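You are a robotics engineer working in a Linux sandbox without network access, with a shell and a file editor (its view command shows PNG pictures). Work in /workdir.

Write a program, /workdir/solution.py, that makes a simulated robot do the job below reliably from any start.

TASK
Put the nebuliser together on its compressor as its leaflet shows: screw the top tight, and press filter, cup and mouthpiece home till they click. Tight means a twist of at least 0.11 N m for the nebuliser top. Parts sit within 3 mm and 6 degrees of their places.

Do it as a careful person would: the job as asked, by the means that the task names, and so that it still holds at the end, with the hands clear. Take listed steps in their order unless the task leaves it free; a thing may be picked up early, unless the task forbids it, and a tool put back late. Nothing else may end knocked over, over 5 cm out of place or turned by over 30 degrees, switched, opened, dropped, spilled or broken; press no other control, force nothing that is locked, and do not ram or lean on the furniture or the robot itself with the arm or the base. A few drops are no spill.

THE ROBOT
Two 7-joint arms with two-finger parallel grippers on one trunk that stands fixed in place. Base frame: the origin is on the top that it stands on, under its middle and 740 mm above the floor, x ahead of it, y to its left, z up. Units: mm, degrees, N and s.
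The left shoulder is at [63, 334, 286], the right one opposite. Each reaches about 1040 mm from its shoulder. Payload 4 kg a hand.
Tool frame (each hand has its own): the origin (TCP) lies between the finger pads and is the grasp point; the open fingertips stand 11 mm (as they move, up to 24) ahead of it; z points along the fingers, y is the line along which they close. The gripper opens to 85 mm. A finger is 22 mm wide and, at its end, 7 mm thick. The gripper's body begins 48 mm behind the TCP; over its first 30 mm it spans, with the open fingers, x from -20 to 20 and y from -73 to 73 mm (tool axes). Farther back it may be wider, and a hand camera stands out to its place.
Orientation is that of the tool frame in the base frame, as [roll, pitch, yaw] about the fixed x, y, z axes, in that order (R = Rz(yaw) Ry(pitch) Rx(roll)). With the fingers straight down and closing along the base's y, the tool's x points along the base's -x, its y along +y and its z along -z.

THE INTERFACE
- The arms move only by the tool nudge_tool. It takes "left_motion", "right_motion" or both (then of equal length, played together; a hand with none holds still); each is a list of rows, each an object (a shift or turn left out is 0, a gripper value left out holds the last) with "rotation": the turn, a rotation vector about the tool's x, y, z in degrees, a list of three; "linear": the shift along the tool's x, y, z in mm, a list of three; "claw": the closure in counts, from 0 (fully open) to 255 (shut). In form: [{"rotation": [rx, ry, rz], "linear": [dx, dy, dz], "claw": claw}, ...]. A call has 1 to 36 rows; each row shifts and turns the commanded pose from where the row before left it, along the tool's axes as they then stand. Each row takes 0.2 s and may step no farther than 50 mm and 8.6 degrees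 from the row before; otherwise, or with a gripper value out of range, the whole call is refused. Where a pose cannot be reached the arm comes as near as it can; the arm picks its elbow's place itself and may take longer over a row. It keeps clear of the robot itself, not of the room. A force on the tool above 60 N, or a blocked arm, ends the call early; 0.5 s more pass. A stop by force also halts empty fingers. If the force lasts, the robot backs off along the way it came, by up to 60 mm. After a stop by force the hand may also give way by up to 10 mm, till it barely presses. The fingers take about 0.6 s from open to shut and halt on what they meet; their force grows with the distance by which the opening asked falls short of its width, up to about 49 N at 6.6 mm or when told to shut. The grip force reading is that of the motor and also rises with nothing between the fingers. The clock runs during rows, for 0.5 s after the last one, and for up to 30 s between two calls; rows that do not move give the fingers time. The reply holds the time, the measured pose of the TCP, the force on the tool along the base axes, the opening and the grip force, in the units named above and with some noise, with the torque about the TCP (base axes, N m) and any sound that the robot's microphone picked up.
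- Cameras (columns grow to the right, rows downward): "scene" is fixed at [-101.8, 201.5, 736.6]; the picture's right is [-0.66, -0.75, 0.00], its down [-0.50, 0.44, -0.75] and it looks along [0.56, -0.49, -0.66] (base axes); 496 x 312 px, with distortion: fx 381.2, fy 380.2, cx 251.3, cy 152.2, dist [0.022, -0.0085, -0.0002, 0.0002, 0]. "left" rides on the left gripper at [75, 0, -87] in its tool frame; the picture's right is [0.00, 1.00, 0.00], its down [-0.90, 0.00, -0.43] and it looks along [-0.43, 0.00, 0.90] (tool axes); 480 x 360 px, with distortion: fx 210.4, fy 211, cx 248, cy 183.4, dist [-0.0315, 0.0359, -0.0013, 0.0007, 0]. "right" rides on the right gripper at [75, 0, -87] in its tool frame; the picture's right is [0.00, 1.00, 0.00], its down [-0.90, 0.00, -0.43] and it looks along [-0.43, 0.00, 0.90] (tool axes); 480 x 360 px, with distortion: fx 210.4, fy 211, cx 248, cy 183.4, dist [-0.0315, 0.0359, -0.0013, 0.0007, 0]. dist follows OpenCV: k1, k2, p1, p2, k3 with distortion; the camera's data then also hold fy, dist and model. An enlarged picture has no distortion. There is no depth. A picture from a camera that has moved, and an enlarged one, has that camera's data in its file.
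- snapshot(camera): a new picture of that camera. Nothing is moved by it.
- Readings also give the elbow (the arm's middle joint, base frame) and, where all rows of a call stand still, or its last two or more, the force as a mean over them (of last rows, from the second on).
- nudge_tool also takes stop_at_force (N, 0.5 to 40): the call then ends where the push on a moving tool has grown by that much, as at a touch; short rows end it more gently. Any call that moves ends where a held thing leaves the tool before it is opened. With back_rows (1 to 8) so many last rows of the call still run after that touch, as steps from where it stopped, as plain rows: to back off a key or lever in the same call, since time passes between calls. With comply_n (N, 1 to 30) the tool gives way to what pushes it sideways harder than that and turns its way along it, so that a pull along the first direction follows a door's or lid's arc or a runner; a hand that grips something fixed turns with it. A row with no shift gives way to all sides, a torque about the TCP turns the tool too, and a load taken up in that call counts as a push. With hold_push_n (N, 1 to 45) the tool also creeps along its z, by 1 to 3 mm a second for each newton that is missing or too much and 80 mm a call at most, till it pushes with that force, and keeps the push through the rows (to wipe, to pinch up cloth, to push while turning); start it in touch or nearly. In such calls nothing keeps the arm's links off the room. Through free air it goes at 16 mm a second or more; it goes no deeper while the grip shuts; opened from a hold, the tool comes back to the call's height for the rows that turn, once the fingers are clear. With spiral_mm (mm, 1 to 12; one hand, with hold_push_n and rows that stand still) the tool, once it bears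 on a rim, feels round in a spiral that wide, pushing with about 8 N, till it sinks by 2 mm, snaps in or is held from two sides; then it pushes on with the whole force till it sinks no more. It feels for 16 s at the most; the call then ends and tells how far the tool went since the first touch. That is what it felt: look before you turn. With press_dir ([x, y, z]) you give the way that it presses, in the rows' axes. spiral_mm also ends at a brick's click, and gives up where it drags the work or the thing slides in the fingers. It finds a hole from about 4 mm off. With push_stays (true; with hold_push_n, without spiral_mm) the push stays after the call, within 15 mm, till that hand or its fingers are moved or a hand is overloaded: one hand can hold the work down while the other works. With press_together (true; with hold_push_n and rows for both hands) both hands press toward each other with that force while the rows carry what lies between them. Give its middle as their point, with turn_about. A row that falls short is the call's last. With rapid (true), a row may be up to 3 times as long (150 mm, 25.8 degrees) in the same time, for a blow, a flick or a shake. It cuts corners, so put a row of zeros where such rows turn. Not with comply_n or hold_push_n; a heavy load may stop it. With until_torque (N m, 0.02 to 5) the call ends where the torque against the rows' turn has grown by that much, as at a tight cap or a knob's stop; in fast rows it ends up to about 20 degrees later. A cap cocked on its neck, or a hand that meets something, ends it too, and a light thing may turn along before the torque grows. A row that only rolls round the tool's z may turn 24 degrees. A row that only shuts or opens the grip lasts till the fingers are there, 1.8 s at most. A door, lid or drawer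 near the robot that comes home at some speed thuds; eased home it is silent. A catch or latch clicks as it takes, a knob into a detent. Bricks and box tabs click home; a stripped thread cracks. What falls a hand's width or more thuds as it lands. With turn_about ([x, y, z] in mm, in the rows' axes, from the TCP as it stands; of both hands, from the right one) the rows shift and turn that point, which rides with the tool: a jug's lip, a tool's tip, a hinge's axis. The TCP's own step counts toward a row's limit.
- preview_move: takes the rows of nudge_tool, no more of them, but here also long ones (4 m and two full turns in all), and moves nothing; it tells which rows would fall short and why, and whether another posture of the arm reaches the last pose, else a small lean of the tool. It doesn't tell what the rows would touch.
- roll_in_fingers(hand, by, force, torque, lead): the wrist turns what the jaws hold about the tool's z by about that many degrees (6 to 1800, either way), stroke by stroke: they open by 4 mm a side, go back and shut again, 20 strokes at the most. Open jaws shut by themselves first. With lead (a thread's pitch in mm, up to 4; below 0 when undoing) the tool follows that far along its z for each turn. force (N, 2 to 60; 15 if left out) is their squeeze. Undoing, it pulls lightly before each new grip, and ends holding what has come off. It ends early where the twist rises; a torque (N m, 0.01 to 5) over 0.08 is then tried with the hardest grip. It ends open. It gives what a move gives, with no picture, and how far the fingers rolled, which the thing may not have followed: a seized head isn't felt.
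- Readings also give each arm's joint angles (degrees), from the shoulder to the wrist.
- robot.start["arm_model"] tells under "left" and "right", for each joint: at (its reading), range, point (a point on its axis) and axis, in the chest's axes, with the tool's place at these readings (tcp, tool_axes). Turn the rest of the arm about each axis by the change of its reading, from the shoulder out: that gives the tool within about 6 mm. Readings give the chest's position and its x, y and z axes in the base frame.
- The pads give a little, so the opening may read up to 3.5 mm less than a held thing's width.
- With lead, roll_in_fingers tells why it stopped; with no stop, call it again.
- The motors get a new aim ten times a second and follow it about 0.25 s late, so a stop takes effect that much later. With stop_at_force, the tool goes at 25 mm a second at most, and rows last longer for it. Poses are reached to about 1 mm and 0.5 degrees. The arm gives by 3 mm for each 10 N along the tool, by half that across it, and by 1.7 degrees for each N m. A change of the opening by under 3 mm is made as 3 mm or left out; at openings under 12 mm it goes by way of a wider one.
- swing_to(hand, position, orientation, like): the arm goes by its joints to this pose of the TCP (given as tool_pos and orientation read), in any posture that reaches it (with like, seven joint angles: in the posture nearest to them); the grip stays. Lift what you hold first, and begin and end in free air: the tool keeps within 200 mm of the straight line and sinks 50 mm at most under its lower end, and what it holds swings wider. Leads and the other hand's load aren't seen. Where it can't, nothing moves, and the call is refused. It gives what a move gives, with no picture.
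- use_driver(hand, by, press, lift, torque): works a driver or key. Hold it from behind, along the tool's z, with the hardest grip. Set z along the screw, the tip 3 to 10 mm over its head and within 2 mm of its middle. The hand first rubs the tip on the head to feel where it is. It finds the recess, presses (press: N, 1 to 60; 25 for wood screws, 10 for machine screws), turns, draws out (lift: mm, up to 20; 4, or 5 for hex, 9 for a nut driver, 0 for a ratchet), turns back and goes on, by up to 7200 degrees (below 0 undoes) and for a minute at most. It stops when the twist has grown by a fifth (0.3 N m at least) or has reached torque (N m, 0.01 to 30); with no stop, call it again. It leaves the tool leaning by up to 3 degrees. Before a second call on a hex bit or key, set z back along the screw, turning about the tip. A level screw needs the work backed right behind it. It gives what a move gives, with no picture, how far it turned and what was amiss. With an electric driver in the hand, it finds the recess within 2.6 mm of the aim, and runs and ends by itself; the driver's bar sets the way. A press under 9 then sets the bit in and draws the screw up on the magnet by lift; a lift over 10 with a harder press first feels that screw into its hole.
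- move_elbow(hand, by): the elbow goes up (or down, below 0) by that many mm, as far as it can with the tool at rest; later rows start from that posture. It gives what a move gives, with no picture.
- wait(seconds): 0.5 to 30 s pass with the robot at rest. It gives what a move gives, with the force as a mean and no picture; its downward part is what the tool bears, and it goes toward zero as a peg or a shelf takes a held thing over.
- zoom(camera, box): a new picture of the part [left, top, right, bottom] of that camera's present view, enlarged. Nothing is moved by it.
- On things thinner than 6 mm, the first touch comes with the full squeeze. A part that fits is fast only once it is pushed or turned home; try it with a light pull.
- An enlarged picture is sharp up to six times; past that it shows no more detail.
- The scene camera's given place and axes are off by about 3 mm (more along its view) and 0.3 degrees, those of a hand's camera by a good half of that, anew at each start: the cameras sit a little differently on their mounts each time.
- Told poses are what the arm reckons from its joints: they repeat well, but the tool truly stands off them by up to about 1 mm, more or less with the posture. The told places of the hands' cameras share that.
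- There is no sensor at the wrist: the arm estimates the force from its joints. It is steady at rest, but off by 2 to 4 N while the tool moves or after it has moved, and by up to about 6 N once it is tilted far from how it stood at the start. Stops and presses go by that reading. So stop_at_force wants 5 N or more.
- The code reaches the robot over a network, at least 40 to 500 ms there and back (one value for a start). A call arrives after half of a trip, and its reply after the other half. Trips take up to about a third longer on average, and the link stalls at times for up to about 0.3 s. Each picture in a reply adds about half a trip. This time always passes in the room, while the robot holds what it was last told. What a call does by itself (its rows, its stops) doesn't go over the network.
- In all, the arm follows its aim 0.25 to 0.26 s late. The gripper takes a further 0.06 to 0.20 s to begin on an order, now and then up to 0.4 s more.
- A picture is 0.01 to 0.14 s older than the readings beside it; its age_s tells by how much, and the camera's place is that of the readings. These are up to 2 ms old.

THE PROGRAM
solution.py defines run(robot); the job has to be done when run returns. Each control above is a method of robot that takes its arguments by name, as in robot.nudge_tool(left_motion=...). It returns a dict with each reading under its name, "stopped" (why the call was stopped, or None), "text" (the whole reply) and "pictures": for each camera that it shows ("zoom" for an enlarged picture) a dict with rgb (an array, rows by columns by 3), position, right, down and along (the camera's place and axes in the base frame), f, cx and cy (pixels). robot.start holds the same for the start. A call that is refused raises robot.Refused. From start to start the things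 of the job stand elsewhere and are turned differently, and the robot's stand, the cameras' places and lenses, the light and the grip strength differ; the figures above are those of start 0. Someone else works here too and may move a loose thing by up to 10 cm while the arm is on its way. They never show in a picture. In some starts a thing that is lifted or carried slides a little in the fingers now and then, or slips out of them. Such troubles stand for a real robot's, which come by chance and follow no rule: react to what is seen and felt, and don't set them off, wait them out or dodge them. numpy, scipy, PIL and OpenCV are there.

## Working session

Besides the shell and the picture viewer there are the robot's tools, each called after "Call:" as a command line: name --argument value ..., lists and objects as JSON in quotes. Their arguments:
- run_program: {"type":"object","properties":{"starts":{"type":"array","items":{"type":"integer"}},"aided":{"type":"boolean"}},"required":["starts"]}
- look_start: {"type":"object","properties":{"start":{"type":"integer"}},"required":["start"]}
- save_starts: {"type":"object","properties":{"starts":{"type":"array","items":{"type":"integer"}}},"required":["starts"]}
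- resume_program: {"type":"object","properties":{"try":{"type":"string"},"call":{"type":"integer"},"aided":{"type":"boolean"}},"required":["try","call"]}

Start 0 reads:
clock: 0.0
left_tool_pos: [539.7, -63.5, 300.2]
left_orientation: [-180.0, 0.0, -180.0]
left_ft_force: [0.0, 0.0, 0.0]
left_ft_torque: [0.0, 0.0, 0.0]
left_width: 85.1
left_gripper_force: 0.1
left_joint angles: [40.4, 47.0, 3.8, 36.2, -2.8, 96.9, 141.9]
left_elbow: [298.0, 134.0, 572.0]
right_tool_pos: [390.7, -600.5, 341.8]
right_orientation: [180.0, 0.0, -180.0]
right_ft_force: [0.0, 0.0, 0.0]
right_ft_torque: [0.0, 0.0, 0.0]
right_width: 85.1
right_gripper_force: 0.1
right_joint angles: [-29.3, 15.9, 13.9, 81.6, -3.8, 83.0, -136.8]
right_elbow: [159.0, -391.9, 690.1]
chest position: [0.1, 0.1, 285.7]
chest axes: [[1.0, 0.0, 0.0], [0.0, 1.0, 0.0], [0.0, 0.0, 1.0]]
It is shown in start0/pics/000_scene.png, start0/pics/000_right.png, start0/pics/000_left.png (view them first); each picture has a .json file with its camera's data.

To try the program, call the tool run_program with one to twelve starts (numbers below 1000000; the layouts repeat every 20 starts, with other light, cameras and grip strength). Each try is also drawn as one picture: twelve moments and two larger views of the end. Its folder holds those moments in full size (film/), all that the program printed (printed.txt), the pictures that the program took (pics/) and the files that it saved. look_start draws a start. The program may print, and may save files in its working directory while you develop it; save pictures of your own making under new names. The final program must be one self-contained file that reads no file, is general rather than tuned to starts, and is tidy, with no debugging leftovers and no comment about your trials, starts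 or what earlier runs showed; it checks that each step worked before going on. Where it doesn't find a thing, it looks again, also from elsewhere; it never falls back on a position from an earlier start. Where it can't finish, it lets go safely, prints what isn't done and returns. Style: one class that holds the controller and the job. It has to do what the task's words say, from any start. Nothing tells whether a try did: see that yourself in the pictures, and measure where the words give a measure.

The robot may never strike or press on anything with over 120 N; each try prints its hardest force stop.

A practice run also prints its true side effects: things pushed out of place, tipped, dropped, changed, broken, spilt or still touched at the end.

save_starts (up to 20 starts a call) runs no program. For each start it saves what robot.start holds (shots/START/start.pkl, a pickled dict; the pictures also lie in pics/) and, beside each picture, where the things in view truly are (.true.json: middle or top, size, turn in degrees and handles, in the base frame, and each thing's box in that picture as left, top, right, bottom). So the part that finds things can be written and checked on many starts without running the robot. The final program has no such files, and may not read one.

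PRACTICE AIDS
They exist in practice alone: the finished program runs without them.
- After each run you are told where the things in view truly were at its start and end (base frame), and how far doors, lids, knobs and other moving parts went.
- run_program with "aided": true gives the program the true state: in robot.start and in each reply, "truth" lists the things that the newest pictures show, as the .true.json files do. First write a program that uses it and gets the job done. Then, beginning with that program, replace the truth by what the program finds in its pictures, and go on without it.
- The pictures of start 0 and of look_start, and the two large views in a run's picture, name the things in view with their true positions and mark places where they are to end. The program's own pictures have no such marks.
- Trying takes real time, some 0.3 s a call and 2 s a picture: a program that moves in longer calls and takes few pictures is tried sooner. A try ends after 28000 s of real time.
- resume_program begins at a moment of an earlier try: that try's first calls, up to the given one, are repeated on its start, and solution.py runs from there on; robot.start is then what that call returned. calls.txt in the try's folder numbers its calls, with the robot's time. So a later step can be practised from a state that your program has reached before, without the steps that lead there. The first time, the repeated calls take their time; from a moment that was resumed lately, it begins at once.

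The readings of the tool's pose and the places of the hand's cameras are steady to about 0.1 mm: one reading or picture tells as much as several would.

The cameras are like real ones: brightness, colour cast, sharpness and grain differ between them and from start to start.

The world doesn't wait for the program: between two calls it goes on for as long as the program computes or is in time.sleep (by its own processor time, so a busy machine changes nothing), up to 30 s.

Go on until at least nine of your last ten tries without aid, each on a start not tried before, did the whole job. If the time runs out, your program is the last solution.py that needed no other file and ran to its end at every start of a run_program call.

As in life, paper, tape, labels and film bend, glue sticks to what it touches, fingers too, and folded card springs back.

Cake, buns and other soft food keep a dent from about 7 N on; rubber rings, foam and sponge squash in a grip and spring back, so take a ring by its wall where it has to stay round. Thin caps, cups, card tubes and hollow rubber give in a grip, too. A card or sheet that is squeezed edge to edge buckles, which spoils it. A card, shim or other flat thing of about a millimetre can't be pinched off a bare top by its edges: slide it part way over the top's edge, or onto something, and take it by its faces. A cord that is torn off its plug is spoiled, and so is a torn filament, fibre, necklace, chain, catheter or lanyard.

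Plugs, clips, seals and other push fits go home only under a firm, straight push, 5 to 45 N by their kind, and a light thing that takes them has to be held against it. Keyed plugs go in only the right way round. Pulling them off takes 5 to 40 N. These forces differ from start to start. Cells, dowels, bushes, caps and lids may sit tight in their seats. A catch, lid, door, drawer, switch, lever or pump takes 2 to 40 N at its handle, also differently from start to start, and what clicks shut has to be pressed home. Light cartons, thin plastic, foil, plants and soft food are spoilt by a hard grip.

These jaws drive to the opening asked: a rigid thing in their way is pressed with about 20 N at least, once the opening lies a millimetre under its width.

```bash
cd /workdir; ls -laR . | head -50; cat start0/pics/*.json; nproc; free -g
```

```text
.:
total 16
drwxr-xr-x  4 agent agent 4096 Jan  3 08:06 .
drwxr-xr-x 22 root  root  4096 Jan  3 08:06 ..
drwxr-xr-x  2 agent agent 4096 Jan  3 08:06 pics
drwxr-xr-x  3 agent agent 4096 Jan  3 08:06 start0

./pics:
total 8
drwxr-xr-x 2 agent agent 4096 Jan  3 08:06 .
drwxr-xr-x 4 agent agent 4096 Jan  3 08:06 ..

./start0:
total 12
drwxr-xr-x 3 agent agent 4096 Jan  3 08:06 .
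drwxr-xr-x 4 agent agent 4096 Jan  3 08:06 ..
drwxr-xr-x 2 agent agent 4096 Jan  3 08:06 pics

./start0/pics:
total 676
drwxr-xr-x 2 agent agent   4096 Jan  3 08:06 .
drwxr-xr-x 3 agent agent   4096 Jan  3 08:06 ..
-rw-r--r-- 1 agent agent    268 Jan  1  1970 000_left.json
-rw-r--r-- 1 agent agent 228513 Jan  1  1970 000_left.png
-rw-r--r-- 1 agent agent    272 Jan  1  1970 000_right.json
-rw-r--r-- 1 agent agent 211762 Jan  1  1970 000_right.png
-rw-r--r-- 1 agent agent    273 Jan  1  1970 000_scene.json
-rw-r--r-- 1 agent agent 228813 Jan  1  1970 000_scene.png
{"position": [464.1, -63.9, 388.9], "right": [-0.0002, 1.0, 0.0002], "down": [0.9028, 0.0, 0.4301], "along": [0.4301, 0.0003, -0.9028], "f": 210.4, "cx": 248.0, "cy": 183.4, "fy": 211.0, "dist": [-0.0315, 0.0359, -0.0013, 0.0007, 0], "model": "radial", "age_s": 0.043}{"position": [316.4, -601.2, 428.7], "right": [0.0004, 1.0, 0.0004], "down": [0.9029, -0.0005, 0.4298], "along": [0.4298, 0.0003, -0.9029], "f": 210.4, "cx": 248.0, "cy": 183.4, "fy": 211.0, "dist": [-0.0315, 0.0359, -0.0013, 0.0007, 0], "model": "radial", "age_s": 0.029}{"position": [-101.8, 201.5, 736.6], "right": [-0.6616, -0.7498, 0.0], "down": [-0.4975, 0.4389, -0.7482], "along": [0.5611, -0.495, -0.6634], "f": 381.2, "cx": 251.3, "cy": 152.2, "fy": 380.2, "dist": [0.022, -0.0085, -0.0002, 0.0002, 0], "model": "radial", "age_s": 0.09}2
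               total        used        free      shared  buff/cache   available
Mem:               3           0           3           0           0           3
Swap:              0           0           0
```

View /workdir/start0/pics/000_scene.png

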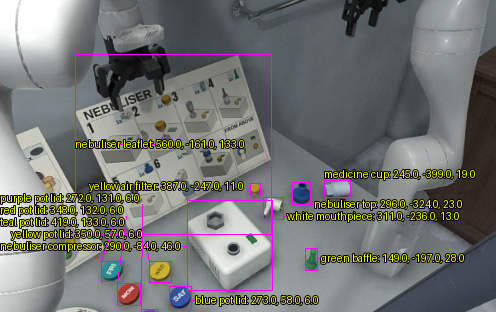

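View /workdir/start0/pics/000_right.png

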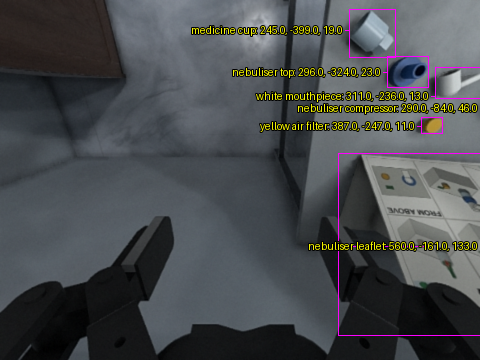

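View /workdir/start0/pics/000_left.png

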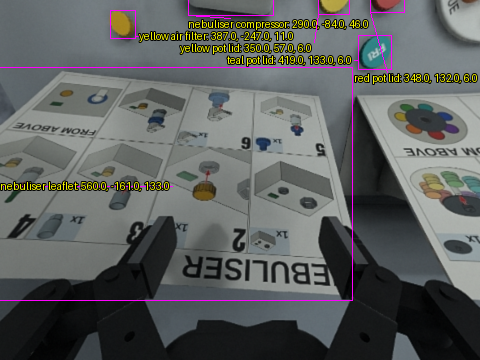

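Call:
save_starts --starts '[0,1,2,3,4,5,6,7,8,9]'

```text
shots/0: start.pkl, pics/000_scene.true.json, pics/000_right.true.json, pics/000_left.true.json
shots/1: start.pkl, pics/000_scene.true.json, pics/000_right.true.json, pics/000_left.true.json
shots/2: start.pkl, pics/000_scene.true.json, pics/000_right.true.json, pics/000_left.true.json
shots/3: start.pkl, pics/000_scene.true.json, pics/000_right.true.json, pics/000_left.true.json
shots/4: start.pkl, pics/000_scene.true.json, pics/000_right.true.json, pics/000_left.true.json
shots/5: start.pkl, pics/000_scene.true.json, pics/000_right.true.json, pics/000_left.true.json
shots/6: start.pkl, pics/000_scene.true.json, pics/000_right.true.json, pics/000_left.true.json
shots/7: start.pkl, pics/000_scene.true.json, pics/000_right.true.json, pics/000_left.true.json
shots/8: start.pkl, pics/000_scene.true.json, pics/000_right.true.json, pics/000_left.true.json
shots/9: start.pkl, pics/000_scene.true.json, pics/000_right.true.json, pics/000_left.true.json
```

```bash
cd /workdir; ls -R shots/0; cat shots/0/pics/000_scene.true.json; echo; python3 -c "
import pickle
s=pickle.load(open('shots/0/start.pkl','rb'))
for k,v in s.items():
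    if k=='pictures':
        for c,p in v.items():
            print(c,{a:(b if a!='rgb' else b.shape) for a,b in p.items()})
    else: print(k,v)
"; python3 -V; pip list 2>/dev/null
```

```text
shots/0:
pics
start.pkl

shots/0/pics:
000_left.json
000_left.png
000_left.true.json
000_right.json
000_right.png
000_right.true.json
000_scene.json
000_scene.png
000_scene.true.json
{"time_s": 0.0, "things": [{"name": "nebuliser compressor", "centre": [290.0, -84.0, 46.0], "size": [160.0, 120.0, 92.0], "yaw": 175.0, "tilt": 0, "foot_top_z": [0.0, 92.0], "box": [187, 200, 272, 290]}, {"name": "green baffle", "centre": [149.0, -197.0, 28.0], "size": [27.0, 27.0, 56.0], "yaw": -155.0, "tilt": 0, "foot_top_z": [0.0, 56.0], "box": [305, 248, 317, 270]}, {"name": "yellow air filter", "centre": [387.0, -247.0, 11.0], "size": [27.0, 27.0, 21.0], "yaw": 34.0, "tilt": 0, "foot_top_z": [0.0, 21.0], "box": [250, 183, 260, 195]}, {"name": "medicine cup", "centre": [245.0, -399.0, 19.0], "size": [38.0, 38.0, 58.0], "yaw": 28.0, "tilt": 90, "foot_top_z": [0.0, 38.0], "box": [324, 180, 350, 197]}, {"name": "nebuliser top", "centre": [296.0, -324.0, 23.0], "size": [45.0, 45.0, 45.0], "yaw": -173.0, "tilt": 0, "foot_top_z": [0.0, 45.0], "box": [292, 182, 310, 204]}, {"name": "white mouthpiece", "centre": [311.0, -236.0, 13.0], "size": [29.0, 56.0, 36.0], "yaw": 115.0, "tilt": 90, "foot_top_z": [-3.0, 30.0], "box": [263, 197, 283, 219]}, {"name": "nebuliser leaflet", "centre": [560.0, -161.0, 133.0], "size": [420.0, 193.0, 265.0], "yaw": -95.0, "tilt": 0, "foot_top_z": [0.0, 265.0], "box": [75, 54, 271, 234]}, {"name": "yellow pot lid", "centre": [350.0, 57.0, 6.0], "size": [42.0, 42.0, 12.0], "yaw": -65.0, "tilt": 0, "foot_top_z": [0.0, 12.0], "box": [149, 261, 171, 282]}, {"name": "teal pot lid",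 "centre": [419.0, 133.0, 6.0], "size": [42.0, 42.0, 12.0], "yaw": -54.0, "tilt": 0, "foot_top_z": [0.0, 12.0], "box": [101, 261, 123, 281]}, {"name": "red pot lid", "centre": [348.0, 132.0, 6.0], "size": [42.0, 42.0, 12.0], "yaw": -76.0, "tilt": 0, "foot_top_z": [0.0, 12.0], "box": [117, 283, 140, 305]}, {"name": "blue pot lid", "centre": [273.0, 58.0, 6.0], "size": [42.0, 42.0, 12.0], "yaw": -87.0, "tilt": 0, "foot_top_z": [0.0, 12.0], "box": [169, 286, 191, 309]}, {"name": "purple pot lid", "centre": [272.0, 131.0, 6.0], "size": [42.0, 42.0, 12.0], "yaw": -98.0, "tilt": 0, "foot_top_z": [0.0, 12.0], "box": [141, 309, 157, 313]}]}
stopped None
text clock: 0.0
left_tool_pos: [539.7, -63.5, 300.2]
left_orientation: [-180.0, 0.0, -180.0]
left_ft_force: [0.0, 0.0, 0.0]
left_ft_torque: [0.0, 0.0, 0.0]
left_width: 85.1
left_gripper_force: 0.1
left_joint angles: [40.4, 47.0, 3.8, 36.2, -2.8, 96.9, 141.9]
left_elbow: [298.0, 134.0, 572.0]
right_tool_pos: [390.7, -600.5, 341.8]
right_orientation: [180.0, 0.0, -180.0]
right_ft_force: [0.0, 0.0, 0.0]
right_ft_torque: [0.0, 0.0, 0.0]
right_width: 85.1
right_gripper_force: 0.1
right_joint angles: [-29.3, 15.9, 13.9, 81.6, -3.8, 83.0, -136.8]
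right_elbow: [159.0, -391.9, 690.1]
chest position: [0.1, 0.1, 285.7]
chest axes: [[1.0, 0.0, 0.0], [0.0, 1.0, 0.0], [0.0, 0.0, 1.0]]
clock 0.0
left_tool_pos [539.7, -63.5, 300.2]
left_orientation [-180.0, 0.0, -180.0]
left_ft_force [0.0, 0.0, 0.0]
left_ft_torque [0.0, 0.0, 0.0]
left_width 85.1
left_gripper_force 0.1
left_joint angles [40.4, 47.0, 3.8, 36.2, -2.8, 96.9, 141.9]
left_elbow [298.0, 134.0, 572.0]
right_tool_pos [390.7, -600.5, 341.8]
right_orientation [180.0, 0.0, -180.0]
right_ft_force [0.0, 0.0, 0.0]
right_ft_torque [0.0, 0.0, 0.0]
right_width 85.1
right_gripper_force 0.1
right_joint angles [-29.3, 15.9, 13.9, 81.6, -3.8, 83.0, -136.8]
right_elbow [159.0, -391.9, 690.1]
chest position [0.1, 0.1, 285.7]
chest axes [[1.0, 0.0, 0.0], [0.0, 1.0, 0.0], [0.0, 0.0, 1.0]]
scene {'position': array([-101.8,  201.5,  736.6]), 'right': array([-0.6616, -0.7498,  0.    ]), 'down': array([-0.4975,  0.4389, -0.7482]), 'along': array([ 0.5611, -0.495 , -0.6634]), 'f': 381.2, 'cx': 251.3, 'cy': 152.2, 'fy': 380.2, 'dist': array([ 0.022 , -0.0085, -0.0002,  0.0002,  0.    ]), 'model': 'radial', 'age_s': 0.09, 'rgb': (312, 496, 3)}
right {'position': array([ 316.4, -601.2,  428.7]), 'right': array([4.e-04, 1.e+00, 4.e-04]), 'down': array([ 9.029e-01, -5.000e-04,  4.298e-01]), 'along': array([ 4.298e-01,  3.000e-04, -9.029e-01]), 'f': 210.4, 'cx': 248.0, 'cy': 183.4, 'fy': 211.0, 'dist': array([-0.0315,  0.0359, -0.0013,  0.0007,  0.    ]), 'model': 'radial', 'age_s': 0.029, 'rgb': (360, 480, 3)}
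left {'position': array([464.1, -63.9, 388.9]), 'right': array([-2.e-04,  1.e+00,  2.e-04]), 'down': array([0.9028, 0.    , 0.4301]), 'along': array([ 4.301e-01,  3.000e-04, -9.028e-01]), 'f': 210.4, 'cx': 248.0, 'cy': 183.4, 'fy': 211.0, 'dist': array([-0.0315,  0.0359, -0.0013,  0.0007,  0.    ]), 'model': 'radial', 'age_s': 0.043, 'rgb': (360, 480, 3)}
arm_model {'left': {'at': [40.39, 47.02, 3.84, 36.15, -2.83, 96.87, 141.9], 'range': [[-175.0, 175.0], [-126.0, 126.0], [-175.0, 175.0], [2.0, 145.0], [-175.0, 175.0], [-117.0, 117.0], [-175.0, 175.0]], 'point': [[60.0, 330.0, -128.3], [63.5, 334.1, 0.0], [184.8, 239.2, 143.5], [298.2, 134.4, 286.6], [457.1, 1.7, 311.2], [539.7, -63.4, 323.9], [539.6, -63.5, 156.5]], 'axis': [[0.0, 0.0, -1.0], [0.648, 0.7616, 0.0], [0.5572, -0.4741, 0.6817], [0.6118, 0.7895, 0.049], [0.7812, -0.6127, 0.1198], [0.6172, 0.7868, 0.0], [0.0001, -0.0001, -1.0]], 'slides': [False, False, False, False, False, False, False], 'tcp': [539.6, -63.5, 14.4], 'tool_axes': [[-1.0, 0.0001, -0.0001], [0.0001, 1.0, -0.0001], [0.0001, -0.0001, -1.0]]}, 'right': {'at': [-29.35, 15.87, 13.93, 81.6, -3.8, 83.02, -136.81], 'range': [[-175.0, 175.0], [-126.0, 126.0], [-175.0, 175.0], [2.0, 145.0], [-175.0, 175.0], [-117.0, 117.0], [-175.0, 175.0]], 'point': [[60.0, -330.0, -128.3], [57.4, -334.7, 0.0], [104.4, -368.4, 202.4], [158.8, -391.9, 404.3], [313.9, -529.0, 378.5], [390.6, -600.8, 365.6], [390.7, -600.7, 198.1]], 'axis': [[0.0, 0.0, 1.0], [0.4901, 0.8717, 0.0], [-0.2383, 0.134, -0.9619], [0.6775, 0.7326, -0.0658], [-0.7232, 0.6798, 0.122], [0.6849, 0.7286, -0.0001], [0.0003, -0.0002, 1.0]], 'slides': [False, False, False, False, False, False, False], 'tcp': [390.6, -600.6, 56.1], 'tool_axes': [[-1.0, 0.0006, 0.0003], [0.0006, 1.0, 0.0002], [-0.0003, 0.0002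, -1.0]]}}
Python 3.13.15
```

Call:
save_starts --starts '[10,11,12,13,14,15,16,17,18,19]'

```text
shots/10: start.pkl, pics/000_scene.true.json, pics/000_right.true.json, pics/000_left.true.json
shots/11: start.pkl, pics/000_scene.true.json, pics/000_right.true.json, pics/000_left.true.json
shots/12: start.pkl, pics/000_scene.true.json, pics/000_right.true.json, pics/000_left.true.json
shots/13: start.pkl, pics/000_scene.true.json, pics/000_right.true.json, pics/000_left.true.json
shots/14: start.pkl, pics/000_scene.true.json, pics/000_right.true.json, pics/000_left.true.json
shots/15: start.pkl, pics/000_scene.true.json, pics/000_right.true.json, pics/000_left.true.json
shots/16: start.pkl, pics/000_scene.true.json, pics/000_right.true.json, pics/000_left.true.json
shots/17: start.pkl, pics/000_scene.true.json, pics/000_right.true.json, pics/000_left.true.json
shots/18: start.pkl, pics/000_scene.true.json, pics/000_right.true.json, pics/000_left.true.json
shots/19: start.pkl, pics/000_scene.true.json, pics/000_right.true.json, pics/000_left.true.json
```

```bash
cd /workdir; python3 -c "
import numpy, scipy, cv2, PIL
print(numpy.__version__, scipy.__version__, cv2.__version__, PIL.__version__)
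for m in ['torch','sklearn','matplotlib','numba','skimage','mujoco']:
    try:
        __import__(m); print(m,'ok')
    except Exception as e: print(m,'no')
"; which gcc g++ cc
cat > /tmp/sum.py <<'E'
import json,glob,pickle
for s in range(20):
    d={}
    for f in glob.glob(f'shots/{s}/pics/*.true.json'):
        for t in json.load(open(f))['things']:
            d.setdefault(t['name'],t).setdefault('cams',[]).append(f.split('_')[-1][0])
    st=pickle.load(open(f'shots/{s}/start.pkl','rb'))
    print('==',s,st['left_tool_pos'],st['right_tool_pos'],st['chest position'],st['pictures']['scene']['position'])
    for n,t in d.items():
        if 'pot lid' in n: continue
        print('  ',n,t['centre'],t['size'],t['yaw'],t['tilt'],t['foot_top_z'],t['cams'])
E
python3 /tmp/sum.py
```

```text
2.3.5 1.16.1 4.12.0 12.3.0
torch no
sklearn no
matplotlib no
numba no
skimage no
mujoco ok
== 0 [539.7, -63.5, 300.2] [390.7, -600.5, 341.8] [0.1, 0.1, 285.7] [-101.8  201.5  736.6]
   nebuliser compressor [290.0, -84.0, 46.0] [160.0, 120.0, 92.0] 175.0 0 [0.0, 92.0] ['s', 'r', 'l']
   green baffle [149.0, -197.0, 28.0] [27.0, 27.0, 56.0] -155.0 0 [0.0, 56.0] ['s', 'r', 'l']
   yellow air filter [387.0, -247.0, 11.0] [27.0, 27.0, 21.0] 34.0 0 [0.0, 21.0] ['s', 'r', 'l']
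   medicine cup [245.0, -399.0, 19.0] [38.0, 38.0, 58.0] 28.0 90 [0.0, 38.0] ['s', 'r', 'l']
   nebuliser top [296.0, -324.0, 23.0] [45.0, 45.0, 45.0] -173.0 0 [0.0, 45.0] ['s', 'r', 'l']
   white mouthpiece [311.0, -236.0, 13.0] [29.0, 56.0, 36.0] 115.0 90 [-3.0, 30.0] ['s', 'r', 'l']
   nebuliser leaflet [560.0, -161.0, 133.0] [420.0, 193.0, 265.0] -95.0 0 [0.0, 265.0] ['s', 'r', 'l']
== 1 [459.0, -26.3, 381.8] [419.6, -593.4, 311.7] [0.1, 0.1, 285.8] [-196.7 -224.4 1333.2]
   nebuliser compressor [356.0, -196.0, 46.0] [160.0, 120.0, 92.0] 30.0 0 [0.0, 92.0] ['s', 'r', 'l']
   green baffle [203.0, -327.0, 28.0] [27.0, 27.0, 56.0] 86.0 0 [0.0, 56.0] ['s', 'r', 'l']
   yellow air filter [424.0, -373.0, 11.0] [27.0, 27.0, 21.0] -34.0 0 [0.0, 21.0] ['s', 'r', 'l']
   medicine cup [149.0, -76.0, 19.0] [38.0, 38.0, 58.0] -90.0 90 [0.0, 38.0] ['s', 'r', 'l']
   nebuliser top [183.0, -186.0, 23.0] [45.0, 45.0, 45.0] 21.0 0 [0.0, 45.0] ['s', 'r', 'l']
   white mouthpiece [223.0, -110.0, 13.0] [29.0, 56.0, 36.0] 88.0 90 [-3.0, 30.0] ['s', 'r', 'l']
   nebuliser leaflet [612.0, -285.0, 133.0] [420.0, 193.0, 265.0] -91.0 0 [0.0, 265.0] ['s', 'r', 'l']
== 2 [536.1, -88.9, 285.2] [434.6, -480.8, 352.5] [0.1, -0.0, 285.8] [  50.  -786.4  737.2]
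   nebuliser compressor [360.0, -162.0, 46.0] [160.0, 120.0, 92.0] 139.0 0 [0.0, 92.0] ['s', 'r', 'l']
   green baffle [293.0, -12.0, 28.0] [27.0, 27.0, 56.0] -161.0 0 [0.0, 56.0] ['s', 'r', 'l']
   yellow air filter [254.0, -370.0, 11.0] [27.0, 27.0, 21.0] 117.0 0 [0.0, 21.0] ['s', 'r', 'l']
   medicine cup [195.0, -113.0, 19.0] [38.0, 38.0, 58.0] -146.0 90 [0.0, 38.0] ['s', 'r', 'l']
   nebuliser top [210.0, -250.0, 23.0] [45.0, 45.0, 45.0] 50.0 0 [0.0, 45.0] ['s', 'r', 'l']
   white mouthpiece [353.0, -379.0, 13.0] [29.0, 56.0, 36.0] 137.0 90 [-3.0, 30.0] ['s', 'r', 'l']
   nebuliser leaflet [577.0, -210.0, 133.0] [420.0, 193.0, 265.0] -90.0 0 [0.0, 265.0] ['s', 'r', 'l']
== 3 [451.9, -85.3, 311.1] [382.8, -496.5, 319.9] [0.1, -0.1, 285.8] [-219.1  -17.  1319. ]
   nebuliser compressor [361.0, -233.0, 46.0] [160.0, 120.0, 92.0] 122.0 0 [0.0, 92.0] ['s', 'r', 'l']
   green baffle [225.0, -65.0, 28.0] [27.0, 27.0, 56.0] -120.0 0 [0.0, 56.0] ['s', 'r', 'l']
   yellow air filter [288.0, -394.0, 11.0] [27.0, 27.0, 21.0] 111.0 0 [0.0, 21.0] ['s', 'r', 'l']
   medicine cup [298.0, -83.0, 19.0] [38.0, 38.0, 58.0] -51.0 90 [0.0, 38.0] ['s', 'r', 'l']
   nebuliser top [149.0, -84.0, 23.0] [45.0, 45.0, 45.0] -113.0 0 [0.0, 45.0] ['s', 'r', 'l']
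   white mouthpiece [206.0, -319.0, 13.0] [29.0, 56.0, 36.0] -20.0 90 [-3.0, 30.0] ['s', 'r', 'l']
   nebuliser leaflet [584.0, -163.0, 133.0] [420.0, 193.0, 265.0] -93.0 0 [0.0, 265.0] ['s', 'r', 'l']
== 4 [458.3, 41.6, 382.3] [358.9, -287.6, 335.4] [0.0, 0.0, 285.7] [110.4  54.6 961.7]
   nebuliser compressor [407.0, -98.0, 46.0] [160.0, 120.0, 92.0] 154.0 0 [0.0, 92.0] ['s', 'r', 'l']
   green baffle [268.0, -40.0, 28.0] [27.0, 27.0, 56.0] -52.0 0 [0.0, 56.0] ['s', 'r', 'l']
   yellow air filter [249.0, -110.0, 11.0] [27.0, 27.0, 21.0] 12.0 0 [0.0, 21.0] ['s', 'r', 'l']
   medicine cup [309.0, -267.0, 19.0] [38.0, 38.0, 58.0] -87.0 90 [0.0, 38.0] ['s', 'r', 'l']
   nebuliser top [444.0, -234.0, 23.0] [45.0, 45.0, 45.0] 125.0 0 [0.0, 45.0] ['s', 'r', 'l']
   white mouthpiece [191.0, -69.0, 13.0] [29.0, 56.0, 36.0] 106.0 90 [-3.0, 30.0] ['s', 'r', 'l']
   nebuliser leaflet [629.0, -146.0, 133.0] [420.0, 193.0, 265.0] -91.0 0 [0.0, 265.0] ['s', 'r', 'l']
== 5 [369.4, -71.3, 331.8] [452.0, -495.0, 316.5] [0.1, 0.2, 286.0] [-109.5 -121.9  958.4]
   nebuliser compressor [323.0, -256.0, 46.0] [160.0, 120.0, 92.0] -89.0 0 [0.0, 92.0] ['s', 'r', 'l']
   green baffle [179.0, -305.0, 28.0] [27.0, 27.0, 56.0] 127.0 0 [0.0, 56.0] ['s', 'r', 'l']
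   yellow air filter [188.0, -135.0, 11.0] [27.0, 27.0, 21.0] -19.0 0 [0.0, 21.0] ['s', 'r', 'l']
   medicine cup [199.0, -32.0, 19.0] [38.0, 38.0, 58.0] -124.0 90 [0.0, 38.0] ['s', 'r', 'l']
   nebuliser top [310.0, -92.0, 23.0] [45.0, 45.0, 45.0] 74.0 0 [0.0, 45.0] ['s', 'r', 'l']
   white mouthpiece [203.0, -384.0, 13.0] [29.0, 56.0, 36.0] -118.0 90 [-3.0, 30.0] ['s', 'r', 'l']
   nebuliser leaflet [549.0, -226.0, 133.0] [420.0, 193.0, 265.0] -90.0 0 [0.0, 265.0] ['s', 'r', 'l']
== 6 [543.1, -20.7, 307.1] [458.3, -554.5, 306.4] [-0.0, 0.1, 285.7] [ -30.8 -900.6  740.4]
   nebuliser compressor [305.0, -91.0, 46.0] [160.0, 120.0, 92.0] -9.0 0 [0.0, 92.0] ['s', 'r', 'l']
   green baffle [203.0, -252.0, 28.0] [27.0, 27.0, 56.0] -132.0 0 [0.0, 56.0] ['s', 'r', 'l']
   yellow air filter [382.0, -258.0, 11.0] [27.0, 27.0, 21.0] 121.0 0 [0.0, 21.0] ['s', 'r', 'l']
   medicine cup [244.0, -393.0, 19.0] [38.0, 38.0, 58.0] 40.0 90 [0.0, 38.0] ['s', 'r', 'l']
   nebuliser top [167.0, -387.0, 23.0] [45.0, 45.0, 45.0] 112.0 0 [0.0, 45.0] ['s', 'r', 'l']
   white mouthpiece [298.0, -215.0, 13.0] [29.0, 56.0, 36.0] 100.0 90 [-3.0, 30.0] ['s', 'r', 'l']
   nebuliser leaflet [537.0, -141.0, 133.0] [420.0, 193.0, 265.0] -90.0 0 [0.0, 265.0] ['s', 'r', 'l']
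   carousel leaflet [577.0, 330.0, 133.0] [420.0, 193.0, 265.0] -90.0 0 [0.0, 265.0] ['s', 'r', 'l']
== 7 [542.0, -27.5, 291.4] [401.5, -429.3, 303.8] [-0.0, 0.0, 285.6] [-153.2  139.   822.4]
   nebuliser compressor [294.0, -161.0, 46.0] [160.0, 120.0, 92.0] 162.0 0 [0.0, 92.0] ['s', 'r', 'l']
   green baffle [236.0, -38.0, 28.0] [27.0, 27.0, 56.0] -80.0 0 [0.0, 56.0] ['s', 'r', 'l']
   yellow air filter [308.0, -280.0, 11.0] [27.0, 27.0, 21.0] -26.0 0 [0.0, 21.0] ['s', 'r', 'l']
   medicine cup [141.0, -180.0, 19.0] [38.0, 38.0, 58.0] 46.0 90 [0.0, 38.0] ['s', 'r', 'l']
   nebuliser top [191.0, -413.0, 23.0] [45.0, 45.0, 45.0] -40.0 0 [0.0, 45.0] ['s', 'r', 'l']
   white mouthpiece [283.0, -355.0, 13.0] [29.0, 56.0, 36.0] 148.0 90 [-3.0, 30.0] ['s', 'r', 'l']
   nebuliser leaflet [535.0, -151.0, 133.0] [420.0, 193.0, 265.0] -85.0 0 [0.0, 265.0] ['s', 'r', 'l']
   carousel leaflet [577.0, 330.0, 133.0] [420.0, 193.0, 265.0] -90.0 0 [0.0, 265.0] ['s', 'r', 'l']
== 8 [459.7, -9.2, 359.2] [446.2, -416.6, 299.6] [0.1, -0.0, 285.8] [ -99.1   -5.8 1246.5]
   nebuliser compressor [413.0, -72.0, 46.0] [160.0, 120.0, 92.0] 111.0 0 [0.0, 92.0] ['s', 'r', 'l']
   green baffle [192.0, 3.0, 28.0] [27.0, 27.0, 56.0] 91.0 0 [0.0, 56.0] ['s', 'r', 'l']
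   yellow air filter [290.0, -77.0, 11.0] [27.0, 27.0, 21.0] 82.0 0 [0.0, 21.0] ['s', 'r', 'l']
   medicine cup [243.0, -206.0, 19.0] [38.0, 38.0, 58.0] -61.0 90 [0.0, 38.0] ['s', 'r', 'l']
   nebuliser top [364.0, -302.0, 23.0] [45.0, 45.0, 45.0] 52.0 0 [0.0, 45.0] ['s', 'r', 'l']
   white mouthpiece [138.0, -78.0, 13.0] [29.0, 56.0, 36.0] 167.0 90 [-3.0, 30.0] ['s', 'r', 'l']
   nebuliser leaflet [623.0, -189.0, 133.0] [420.0, 193.0, 265.0] -90.0 0 [0.0, 265.0] ['s', 'r', 'l']
== 9 [453.5, -76.3, 382.0] [343.4, -467.4, 359.6] [-0.0, 0.3, 285.9] [  63.5 -134.8 1001.9]
   nebuliser compressor [374.0, -94.0, 46.0] [160.0, 120.0, 92.0] -80.0 0 [0.0, 92.0] ['s', 'r', 'l']
   green baffle [364.0, -287.0, 28.0] [27.0, 27.0, 56.0] 105.0 0 [0.0, 56.0] ['s', 'r', 'l']
   yellow air filter [266.0, -217.0, 11.0] [27.0, 27.0, 21.0] -167.0 0 [0.0, 21.0] ['s', 'r', 'l']
   medicine cup [173.0, -354.0, 19.0] [38.0, 38.0, 58.0] -12.0 90 [0.0, 38.0] ['s', 'r', 'l']
   nebuliser top [166.0, -289.0, 23.0] [45.0, 45.0, 45.0] 100.0 0 [0.0, 45.0] ['s', 'r', 'l']
   white mouthpiece [203.0, -141.0, 13.0] [29.0, 56.0, 36.0] 89.0 90 [-3.0, 30.0] ['s', 'r', 'l']
   nebuliser leaflet [571.0, -211.0, 133.0] [420.0, 193.0, 265.0] -92.0 0 [0.0, 265.0] ['s', 'r', 'l']
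== 10 [456.9, -54.3, 381.1] [481.9, -527.2, 328.3] [-0.1, 0.1, 285.8] [ 129.6 -198.7 1003.4]
   nebuliser compressor [438.0, -154.0, 46.0] [160.0, 120.0, 92.0] -90.0 0 [0.0, 92.0] ['s', 'r', 'l']
   green baffle [301.0, -23.0, 28.0] [27.0, 27.0, 56.0] 91.0 0 [0.0, 56.0] ['s', 'r', 'l']
   yellow air filter [409.0, -319.0, 11.0] [27.0, 27.0, 21.0] 71.0 0 [0.0, 21.0] ['s', 'r', 'l']
   medicine cup [292.0, -222.0, 19.0] [38.0, 38.0, 58.0] -33.0 90 [0.0, 38.0] ['s', 'r', 'l']
   nebuliser top [240.0, -348.0, 23.0] [45.0, 45.0, 45.0] 9.0 0 [0.0, 45.0] ['s', 'r', 'l']
   white mouthpiece [247.0, -117.0, 13.0] [29.0, 56.0, 36.0] -126.0 90 [-3.0, 30.0] ['s', 'r', 'l']
   nebuliser leaflet [621.0, -233.0, 133.0] [420.0, 193.0, 265.0] -89.0 0 [0.0, 265.0] ['s', 'r', 'l']
== 11 [541.6, -44.0, 311.2] [403.8, -467.1, 277.5] [-0.1, 0.1, 286.1] [118.3 -81.  981.9]
   nebuliser compressor [414.0, -80.0, 46.0] [160.0, 120.0, 92.0] 71.0 0 [0.0, 92.0] ['s', 'r', 'l']
   green baffle [459.0, -230.0, 28.0] [27.0, 27.0, 56.0] 137.0 0 [0.0, 56.0] ['s', 'r', 'l']
   yellow air filter [381.0, -275.0, 11.0] [27.0, 27.0, 21.0] 106.0 0 [0.0, 21.0] ['s', 'r', 'l']
   medicine cup [145.0, -127.0, 19.0] [38.0, 38.0, 58.0] -4.0 90 [0.0, 38.0] ['s', 'r', 'l']
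   nebuliser top [277.0, -182.0, 23.0] [45.0, 45.0, 45.0] 54.0 0 [0.0, 45.0] ['s', 'r', 'l']
   white mouthpiece [172.0, -232.0, 13.0] [29.0, 56.0, 36.0] 106.0 90 [-3.0, 30.0] ['s', 'r', 'l']
   nebuliser leaflet [621.0, -162.0, 133.0] [420.0, 193.0, 265.0] -92.0 0 [0.0, 265.0] ['s', 'r', 'l']
== 12 [541.9, -40.2, 291.3] [389.6, -443.0, 347.0] [-0.2, -0.1, 285.7] [-73.8 224.7 870.9]
   nebuliser compressor [256.0, -78.0, 46.0] [160.0, 120.0, 92.0] 4.0 0 [0.0, 92.0] ['s', 'r', 'l']
   green baffle [263.0, 33.0, 28.0] [27.0, 27.0, 56.0] 56.0 0 [0.0, 56.0] ['s', 'r', 'l']
   yellow air filter [106.0, -176.0, 11.0] [27.0, 27.0, 21.0] -85.0 0 [0.0, 21.0] ['s', 'r', 'l']
   medicine cup [169.0, -243.0, 19.0] [38.0, 38.0, 58.0] -13.0 90 [0.0, 38.0] ['s', 'r', 'l']
   nebuliser top [106.0, -111.0, 23.0] [45.0, 45.0, 45.0] -132.0 0 [0.0, 45.0] ['s', 'r', 'l']
   white mouthpiece [338.0, -252.0, 13.0] [29.0, 56.0, 36.0] 170.0 90 [-3.0, 30.0] ['s', 'r', 'l']
   nebuliser leaflet [520.0, -140.0, 133.0] [420.0, 193.0, 265.0] -86.0 0 [0.0, 265.0] ['s', 'r', 'l']
== 13 [541.9, 39.9, 293.1] [412.4, -466.8, 352.3] [0.1, -0.1, 285.9] [117.7  78.4 994.4]
   nebuliser compressor [408.0, -230.0, 46.0] [160.0, 120.0, 92.0] 98.0 0 [0.0, 92.0] ['s', 'r', 'l']
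   green baffle [296.0, -199.0, 28.0] [27.0, 27.0, 56.0] -32.0 0 [0.0, 56.0] ['s', 'r', 'l']
   yellow air filter [441.0, -19.0, 11.0] [27.0, 27.0, 21.0] -70.0 0 [0.0, 21.0] ['s', 'r', 'l']
   medicine cup [198.0, -339.0, 19.0] [38.0, 38.0, 58.0] 163.0 90 [0.0, 38.0] ['s', 'r', 'l']
   nebuliser top [189.0, -118.0, 23.0] [45.0, 45.0, 45.0] -91.0 0 [0.0, 45.0] ['s', 'r', 'l']
   white mouthpiece [278.0, -13.0, 13.0] [29.0, 56.0, 36.0] -8.0 90 [-3.0, 30.0] ['s', 'r', 'l']
   nebuliser leaflet [616.0, -133.0, 133.0] [420.0, 193.0, 265.0] -91.0 0 [0.0, 265.0] ['s', 'r', 'l']
   carousel leaflet [627.0, 380.0, 133.0] [420.0, 193.0, 265.0] -90.0 0 [0.0, 265.0] ['s', 'r', 'l']
== 14 [459.5, -11.3, 371.2] [464.6, -606.8, 290.8] [0.0, -0.0, 285.7] [ 100.1 -177.1  992.6]
   nebuliser compressor [409.0, -113.0, 46.0] [160.0, 120.0, 92.0] 175.0 0 [0.0, 92.0] ['s', 'r', 'l']
   green baffle [190.0, -378.0, 28.0] [27.0, 27.0, 56.0] -103.0 0 [0.0, 56.0] ['s', 'r', 'l']
   yellow air filter [340.0, -402.0, 11.0] [27.0, 27.0, 21.0] 154.0 0 [0.0, 21.0] ['s', 'r', 'l']
   medicine cup [234.0, -243.0, 19.0] [38.0, 38.0, 58.0] 37.0 90 [0.0, 38.0] ['s', 'r', 'l']
   nebuliser top [399.0, -268.0, 23.0] [45.0, 45.0, 45.0] 30.0 0 [0.0, 45.0] ['s', 'r', 'l']
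   white mouthpiece [241.0, -123.0, 13.0] [29.0, 56.0, 36.0] 13.0 90 [-3.0, 30.0] ['s', 'r', 'l']
   nebuliser leaflet [611.0, -229.0, 133.0] [420.0, 193.0, 265.0] -89.0 0 [0.0, 265.0] ['s', 'r', 'l']
   carousel leaflet [627.0, 280.0, 133.0] [420.0, 193.0, 265.0] -90.0 0 [0.0, 265.0] ['s', 'r', 'l']
== 15 [543.1, -21.4, 297.4] [421.1, -581.1, 297.3] [-0.1, -0.1, 285.7] [  14.7 -129.4  992.8]
   nebuliser compressor [297.0, -281.0, 46.0] [160.0, 120.0, 92.0] -89.0 0 [0.0, 92.0] ['s', 'r', 'l']
   green baffle [328.0, -160.0, 28.0] [27.0, 27.0, 56.0] 16.0 0 [0.0, 56.0] ['s', 'r', 'l']
   yellow air filter [367.0, -28.0, 11.0] [27.0, 27.0, 21.0] -140.0 0 [0.0, 21.0] ['s', 'r', 'l']
   medicine cup [99.0, -90.0, 19.0] [38.0, 38.0, 58.0] -14.0 90 [0.0, 38.0] ['s', 'r', 'l']
   nebuliser top [240.0, -6.0, 23.0] [45.0, 45.0, 45.0] 100.0 0 [0.0, 45.0] ['s', 'r', 'l']
   white mouthpiece [194.0, -149.0, 13.0] [29.0, 56.0, 36.0] 146.0 90 [-3.0, 30.0] ['s', 'r', 'l']
   nebuliser leaflet [512.0, -117.0, 133.0] [420.0, 193.0, 265.0] -92.0 0 [0.0, 265.0] ['s', 'r', 'l']
== 16 [540.2, -58.6, 287.1] [419.7, -546.4, 352.0] [0.0, 0.2, 285.8] [ 108.7 -157.1  973.3]
   nebuliser compressor [419.0, -142.0, 46.0] [160.0, 120.0, 92.0] -51.0 0 [0.0, 92.0] ['s', 'r', 'l']
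   green baffle [279.0, -338.0, 28.0] [27.0, 27.0, 56.0] -28.0 0 [0.0, 56.0] ['s', 'r', 'l']
   yellow air filter [292.0, -283.0, 11.0] [27.0, 27.0, 21.0] 76.0 0 [0.0, 21.0] ['s', 'r', 'l']
   medicine cup [168.0, -350.0, 19.0] [38.0, 38.0, 58.0] -19.0 90 [0.0, 38.0] ['s', 'r', 'l']
   nebuliser top [435.0, -325.0, 23.0] [45.0, 45.0, 45.0] -114.0 0 [0.0, 45.0] ['s', 'r', 'l']
   white mouthpiece [227.0, -124.0, 13.0] [29.0, 56.0, 36.0] -101.0 90 [-3.0, 30.0] ['s', 'r', 'l']
   nebuliser leaflet [627.0, -260.0, 133.0] [420.0, 193.0, 265.0] -90.0 0 [0.0, 265.0] ['s', 'r', 'l']
   carousel leaflet [627.0, 280.0, 133.0] [420.0, 193.0, 265.0] -90.0 0 [0.0, 265.0] ['s', 'r', 'l']
   carousel base [358.0, 240.0, 41.0] [212.0, 212.0, 82.0] -90.0 0 [0.0, 82.0] ['s', 'r', 'l']
== 17 [457.8, -39.7, 377.4] [354.6, -516.3, 352.7] [-0.0, -0.1, 285.8] [  -7.3 -216.9 1000.1]
   nebuliser compressor [340.0, -98.0, 46.0] [160.0, 120.0, 92.0] -92.0 0 [0.0, 92.0] ['s', 'r', 'l']
   green baffle [192.0, 8.0, 28.0] [27.0, 27.0, 56.0] 51.0 0 [0.0, 56.0] ['s', 'r', 'l']
   yellow air filter [187.0, -91.0, 11.0] [27.0, 27.0, 21.0] -3.0 0 [0.0, 21.0] ['s', 'r', 'l']
   medicine cup [212.0, -255.0, 19.0] [38.0, 38.0, 58.0] 32.0 90 [0.0, 38.0] ['s', 'r', 'l']
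   nebuliser top [236.0, -336.0, 23.0] [45.0, 45.0, 45.0] -29.0 0 [0.0, 45.0] ['s', 'r', 'l']
   white mouthpiece [63.0, -230.0, 13.0] [29.0, 56.0, 36.0] 156.0 90 [-3.0, 30.0] ['s', 'r', 'l']
   nebuliser leaflet [523.0, -165.0, 133.0] [420.0, 193.0, 265.0] -88.0 0 [0.0, 265.0] ['s', 'r', 'l']
== 18 [369.2, -72.6, 340.6] [476.7, -498.4, 318.5] [-0.2, 0.1, 286.0] [-151.7   64.8 1334.5]
   nebuliser compressor [367.0, -307.0, 46.0] [160.0, 120.0, 92.0] -52.0 0 [0.0, 92.0] ['s', 'r', 'l']
   green baffle [258.0, -36.0, 28.0] [27.0, 27.0, 56.0] 42.0 0 [0.0, 56.0] ['s', 'r', 'l']
   yellow air filter [213.0, -249.0, 11.0] [27.0, 27.0, 21.0] 133.0 0 [0.0, 21.0] ['s', 'r', 'l']
   medicine cup [179.0, -8.0, 19.0] [38.0, 38.0, 58.0] -37.0 90 [0.0, 38.0] ['s', 'r', 'l']
   nebuliser top [112.0, -127.0, 23.0] [45.0, 45.0, 45.0] 134.0 0 [0.0, 45.0] ['s', 'r', 'l']
   white mouthpiece [359.0, -107.0, 13.0] [29.0, 56.0, 36.0] 41.0 90 [-3.0, 30.0] ['s', 'r', 'l']
   nebuliser leaflet [577.0, -220.0, 133.0] [420.0, 193.0, 265.0] -90.0 0 [0.0, 265.0] ['s', 'r', 'l']
== 19 [459.4, -20.4, 382.1] [476.6, -385.2, 320.4] [0.2, -0.0, 285.7] [ 95.6   2.8 954.1]
   nebuliser compressor [418.0, -66.0, 46.0] [160.0, 120.0, 92.0] -4.0 0 [0.0, 92.0] ['s', 'r', 'l']
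   green baffle [191.0, -224.0, 28.0] [27.0, 27.0, 56.0] -95.0 0 [0.0, 56.0] ['s', 'r', 'l']
   yellow air filter [357.0, -262.0, 11.0] [27.0, 27.0, 21.0] -33.0 0 [0.0, 21.0] ['s', 'r', 'l']
   medicine cup [224.0, -80.0, 19.0] [38.0, 38.0, 58.0] -167.0 90 [0.0, 38.0] ['s', 'r', 'l']
   nebuliser top [337.0, -196.0, 23.0] [45.0, 45.0, 45.0] -34.0 0 [0.0, 45.0] ['s', 'r', 'l']
   white mouthpiece [361.0, -360.0, 13.0] [29.0, 56.0, 36.0] -137.0 90 [-3.0, 30.0] ['s', 'r', 'l']
   nebuliser leaflet [620.0, -95.0, 133.0] [420.0, 193.0, 265.0] -90.0 0 [0.0, 265.0] ['s', 'r', 'l']which: no gcc in (/usr/local/sbin:/usr/local/bin:/usr/sbin:/usr/bin:/sbin:/bin)
which: no g++ in (/usr/local/sbin:/usr/local/bin:/usr/sbin:/usr/bin:/sbin:/bin)
which: no cc in (/usr/local/sbin:/usr/local/bin:/usr/sbin:/usr/bin:/sbin:/bin)
```

```bash
cd /workdir; mkdir -p view; python3 -c "
from PIL import Image
for k in range(2):
    W=Image.new('RGB',(496*3,312*4))
    for i in range(10):
        W.paste(Image.open(f'shots/{k*10+i}/pics/000_scene.png'),(496*(i%3),312*(i//3)))
    W.save(f'view/scenes{k}.png')
import pickle
for s in range(20):
    st=pickle.load(open(f'shots/{s}/start.pkl','rb'))
    print(s,[(c,p['rgb'].shape,p['f']) for c,p in st['pictures'].items()], st['left_orientation'],st['right_orientation'], st['right_joint angles'])
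"
```

```text
0 [('scene', (312, 496, 3), 381.2), ('right', (360, 480, 3), 210.4), ('left', (360, 480, 3), 210.4)] [-180.0, 0.0, -180.0] [180.0, 0.0, -180.0] [-29.3, 15.9, 13.9, 81.6, -3.8, 83.0, -136.8]
1 [('scene', (312, 496, 3), 424.7), ('right', (360, 480, 3), 210.4), ('left', (360, 480, 3), 210.4)] [-180.0, 0.0, 180.0] [-180.0, 0.0, 180.0] [-22.0, 19.3, 20.6, 82.9, -6.8, 78.9, -137.1]
2 [('scene', (312, 496, 3), 424.7), ('right', (360, 480, 3), 210.4), ('left', (360, 480, 3), 210.4)] [-179.9, 0.0, -180.0] [-180.0, 0.0, -180.0] [18.3, 16.3, 55.0, 85.1, -13.4, 85.6, -143.4]
3 [('scene', (312, 496, 3), 424.7), ('right', (360, 480, 3), 210.4), ('left', (360, 480, 3), 210.4)] [-180.0, 0.0, -180.0] [-180.0, 0.0, -180.0] [1.0, 8.1, 33.3, 96.5, -4.6, 76.7, -147.0]
4 [('scene', (312, 496, 3), 395.2), ('right', (360, 480, 3), 210.4), ('left', (360, 480, 3), 210.4)] [-179.9, 0.1, -180.0] [180.0, 0.0, -180.0] [113.5, -32.4, 68.4, 103.7, 29.9, 89.5, 131.1]
5 [('scene', (312, 496, 3), 389.8), ('right', (360, 480, 3), 210.4), ('left', (360, 480, 3), 210.4)] [179.9, 0.1, -180.0] [-180.0, 0.0, -180.0] [11.0, 19.5, 48.1, 86.8, -14.6, 80.2, -142.0]
6 [('scene', (312, 496, 3), 424.7), ('right', (360, 480, 3), 210.4), ('left', (360, 480, 3), 210.4)] [-180.0, 0.0, 180.0] [-179.9, 0.0, 180.0] [-6.7, 22.4, 34.3, 81.8, -12.6, 79.6, -138.7]
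7 [('scene', (312, 496, 3), 424.7), ('right', (360, 480, 3), 210.4), ('left', (360, 480, 3), 210.4)] [179.9, -0.1, 179.8] [179.9, 0.0, -180.0] [48.0, 22.6, 89.3, 100.9, -23.0, 79.7, -134.4]
8 [('scene', (312, 496, 3), 424.7), ('right', (360, 480, 3), 210.4), ('left', (360, 480, 3), 210.4)] [180.0, 0.0, -179.9] [180.0, 0.0, -180.0] [29.4, 17.1, 56.1, 94.6, -14.6, 76.1, -150.8]
9 [('scene', (312, 496, 3), 353.8), ('right', (360, 480, 3), 210.4), ('left', (360, 480, 3), 210.4)] [-180.0, 0.0, -180.0] [180.0, 0.0, -180.0] [-22.3, 0.3, 3.8, 96.6, -0.1, 83.2, -153.8]
10 [('scene', (312, 496, 3), 356.0), ('right', (360, 480, 3), 210.4), ('left', (360, 480, 3), 210.4)] [179.9, 0.1, 180.0] [-180.0, 0.1, -180.0] [3.7, 24.9, 46.2, 77.1, -17.8, 85.2, -138.8]
11 [('scene', (312, 496, 3), 327.9), ('right', (360, 480, 3), 210.4), ('left', (360, 480, 3), 210.4)] [-180.0, 0.0, 180.0] [-180.0, 0.0, -180.0] [7.1, 11.2, 35.2, 101.4, -6.9, 69.5, -150.0]
12 [('scene', (312, 496, 3), 383.7), ('right', (360, 480, 3), 210.4), ('left', (360, 480, 3), 210.4)] [180.0, 0.0, 180.0] [-180.0, 0.0, 180.0] [50.0, 19.1, 92.9, 95.4, -19.1, 85.9, -135.5]
13 [('scene', (312, 496, 3), 322.5), ('right', (360, 480, 3), 210.4), ('left', (360, 480, 3), 210.4)] [-180.0, 0.0, 180.0] [180.0, 0.0, -180.0] [27.0, 12.9, 61.4, 89.6, -11.3, 84.2, -145.1]
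14 [('scene', (312, 496, 3), 424.7), ('right', (360, 480, 3), 210.4), ('left', (360, 480, 3), 210.4)] [-180.0, 0.0, 180.0] [180.0, 0.0, 180.0] [-16.8, 26.9, 28.9, 76.9, -12.8, 79.4, -134.7]
15 [('scene', (312, 496, 3), 339.6), ('right', (360, 480, 3), 210.4), ('left', (360, 480, 3), 210.4)] [-180.0, 0.0, 180.0] [-180.0, 0.0, 180.0] [-17.4, 19.3, 24.9, 86.1, -8.2, 76.4, -137.0]
16 [('scene', (312, 496, 3), 424.7), ('right', (360, 480, 3), 210.4), ('left', (360, 480, 3), 210.4)] [-180.0, 0.0, 180.0] [180.0, 0.0, -179.9] [-6.0, 15.8, 34.7, 81.9, -9.0, 85.1, -139.5]
17 [('scene', (312, 496, 3), 331.4), ('right', (360, 480, 3), 210.4), ('left', (360, 480, 3), 210.4)] [180.0, 0.0, 180.0] [179.9, 0.1, 179.9] [-9.6, 4.7, 25.5, 93.5, -2.2, 82.2, -144.7]
18 [('scene', (312, 496, 3), 424.7), ('right', (360, 480, 3), 210.4), ('left', (360, 480, 3), 210.4)] [180.0, 0.0, -180.0] [-179.9, 0.0, 179.9] [10.2, 23.4, 49.3, 82.0, -17.6, 82.6, -141.1]
19 [('scene', (312, 496, 3), 424.7), ('right', (360, 480, 3), 210.4), ('left', (360, 480, 3), 210.4)] [180.0, 0.0, 179.9] [-180.0, 0.1, -180.0] [40.2, 26.8, 74.5, 87.5, -25.8, 85.2, -145.3]
```

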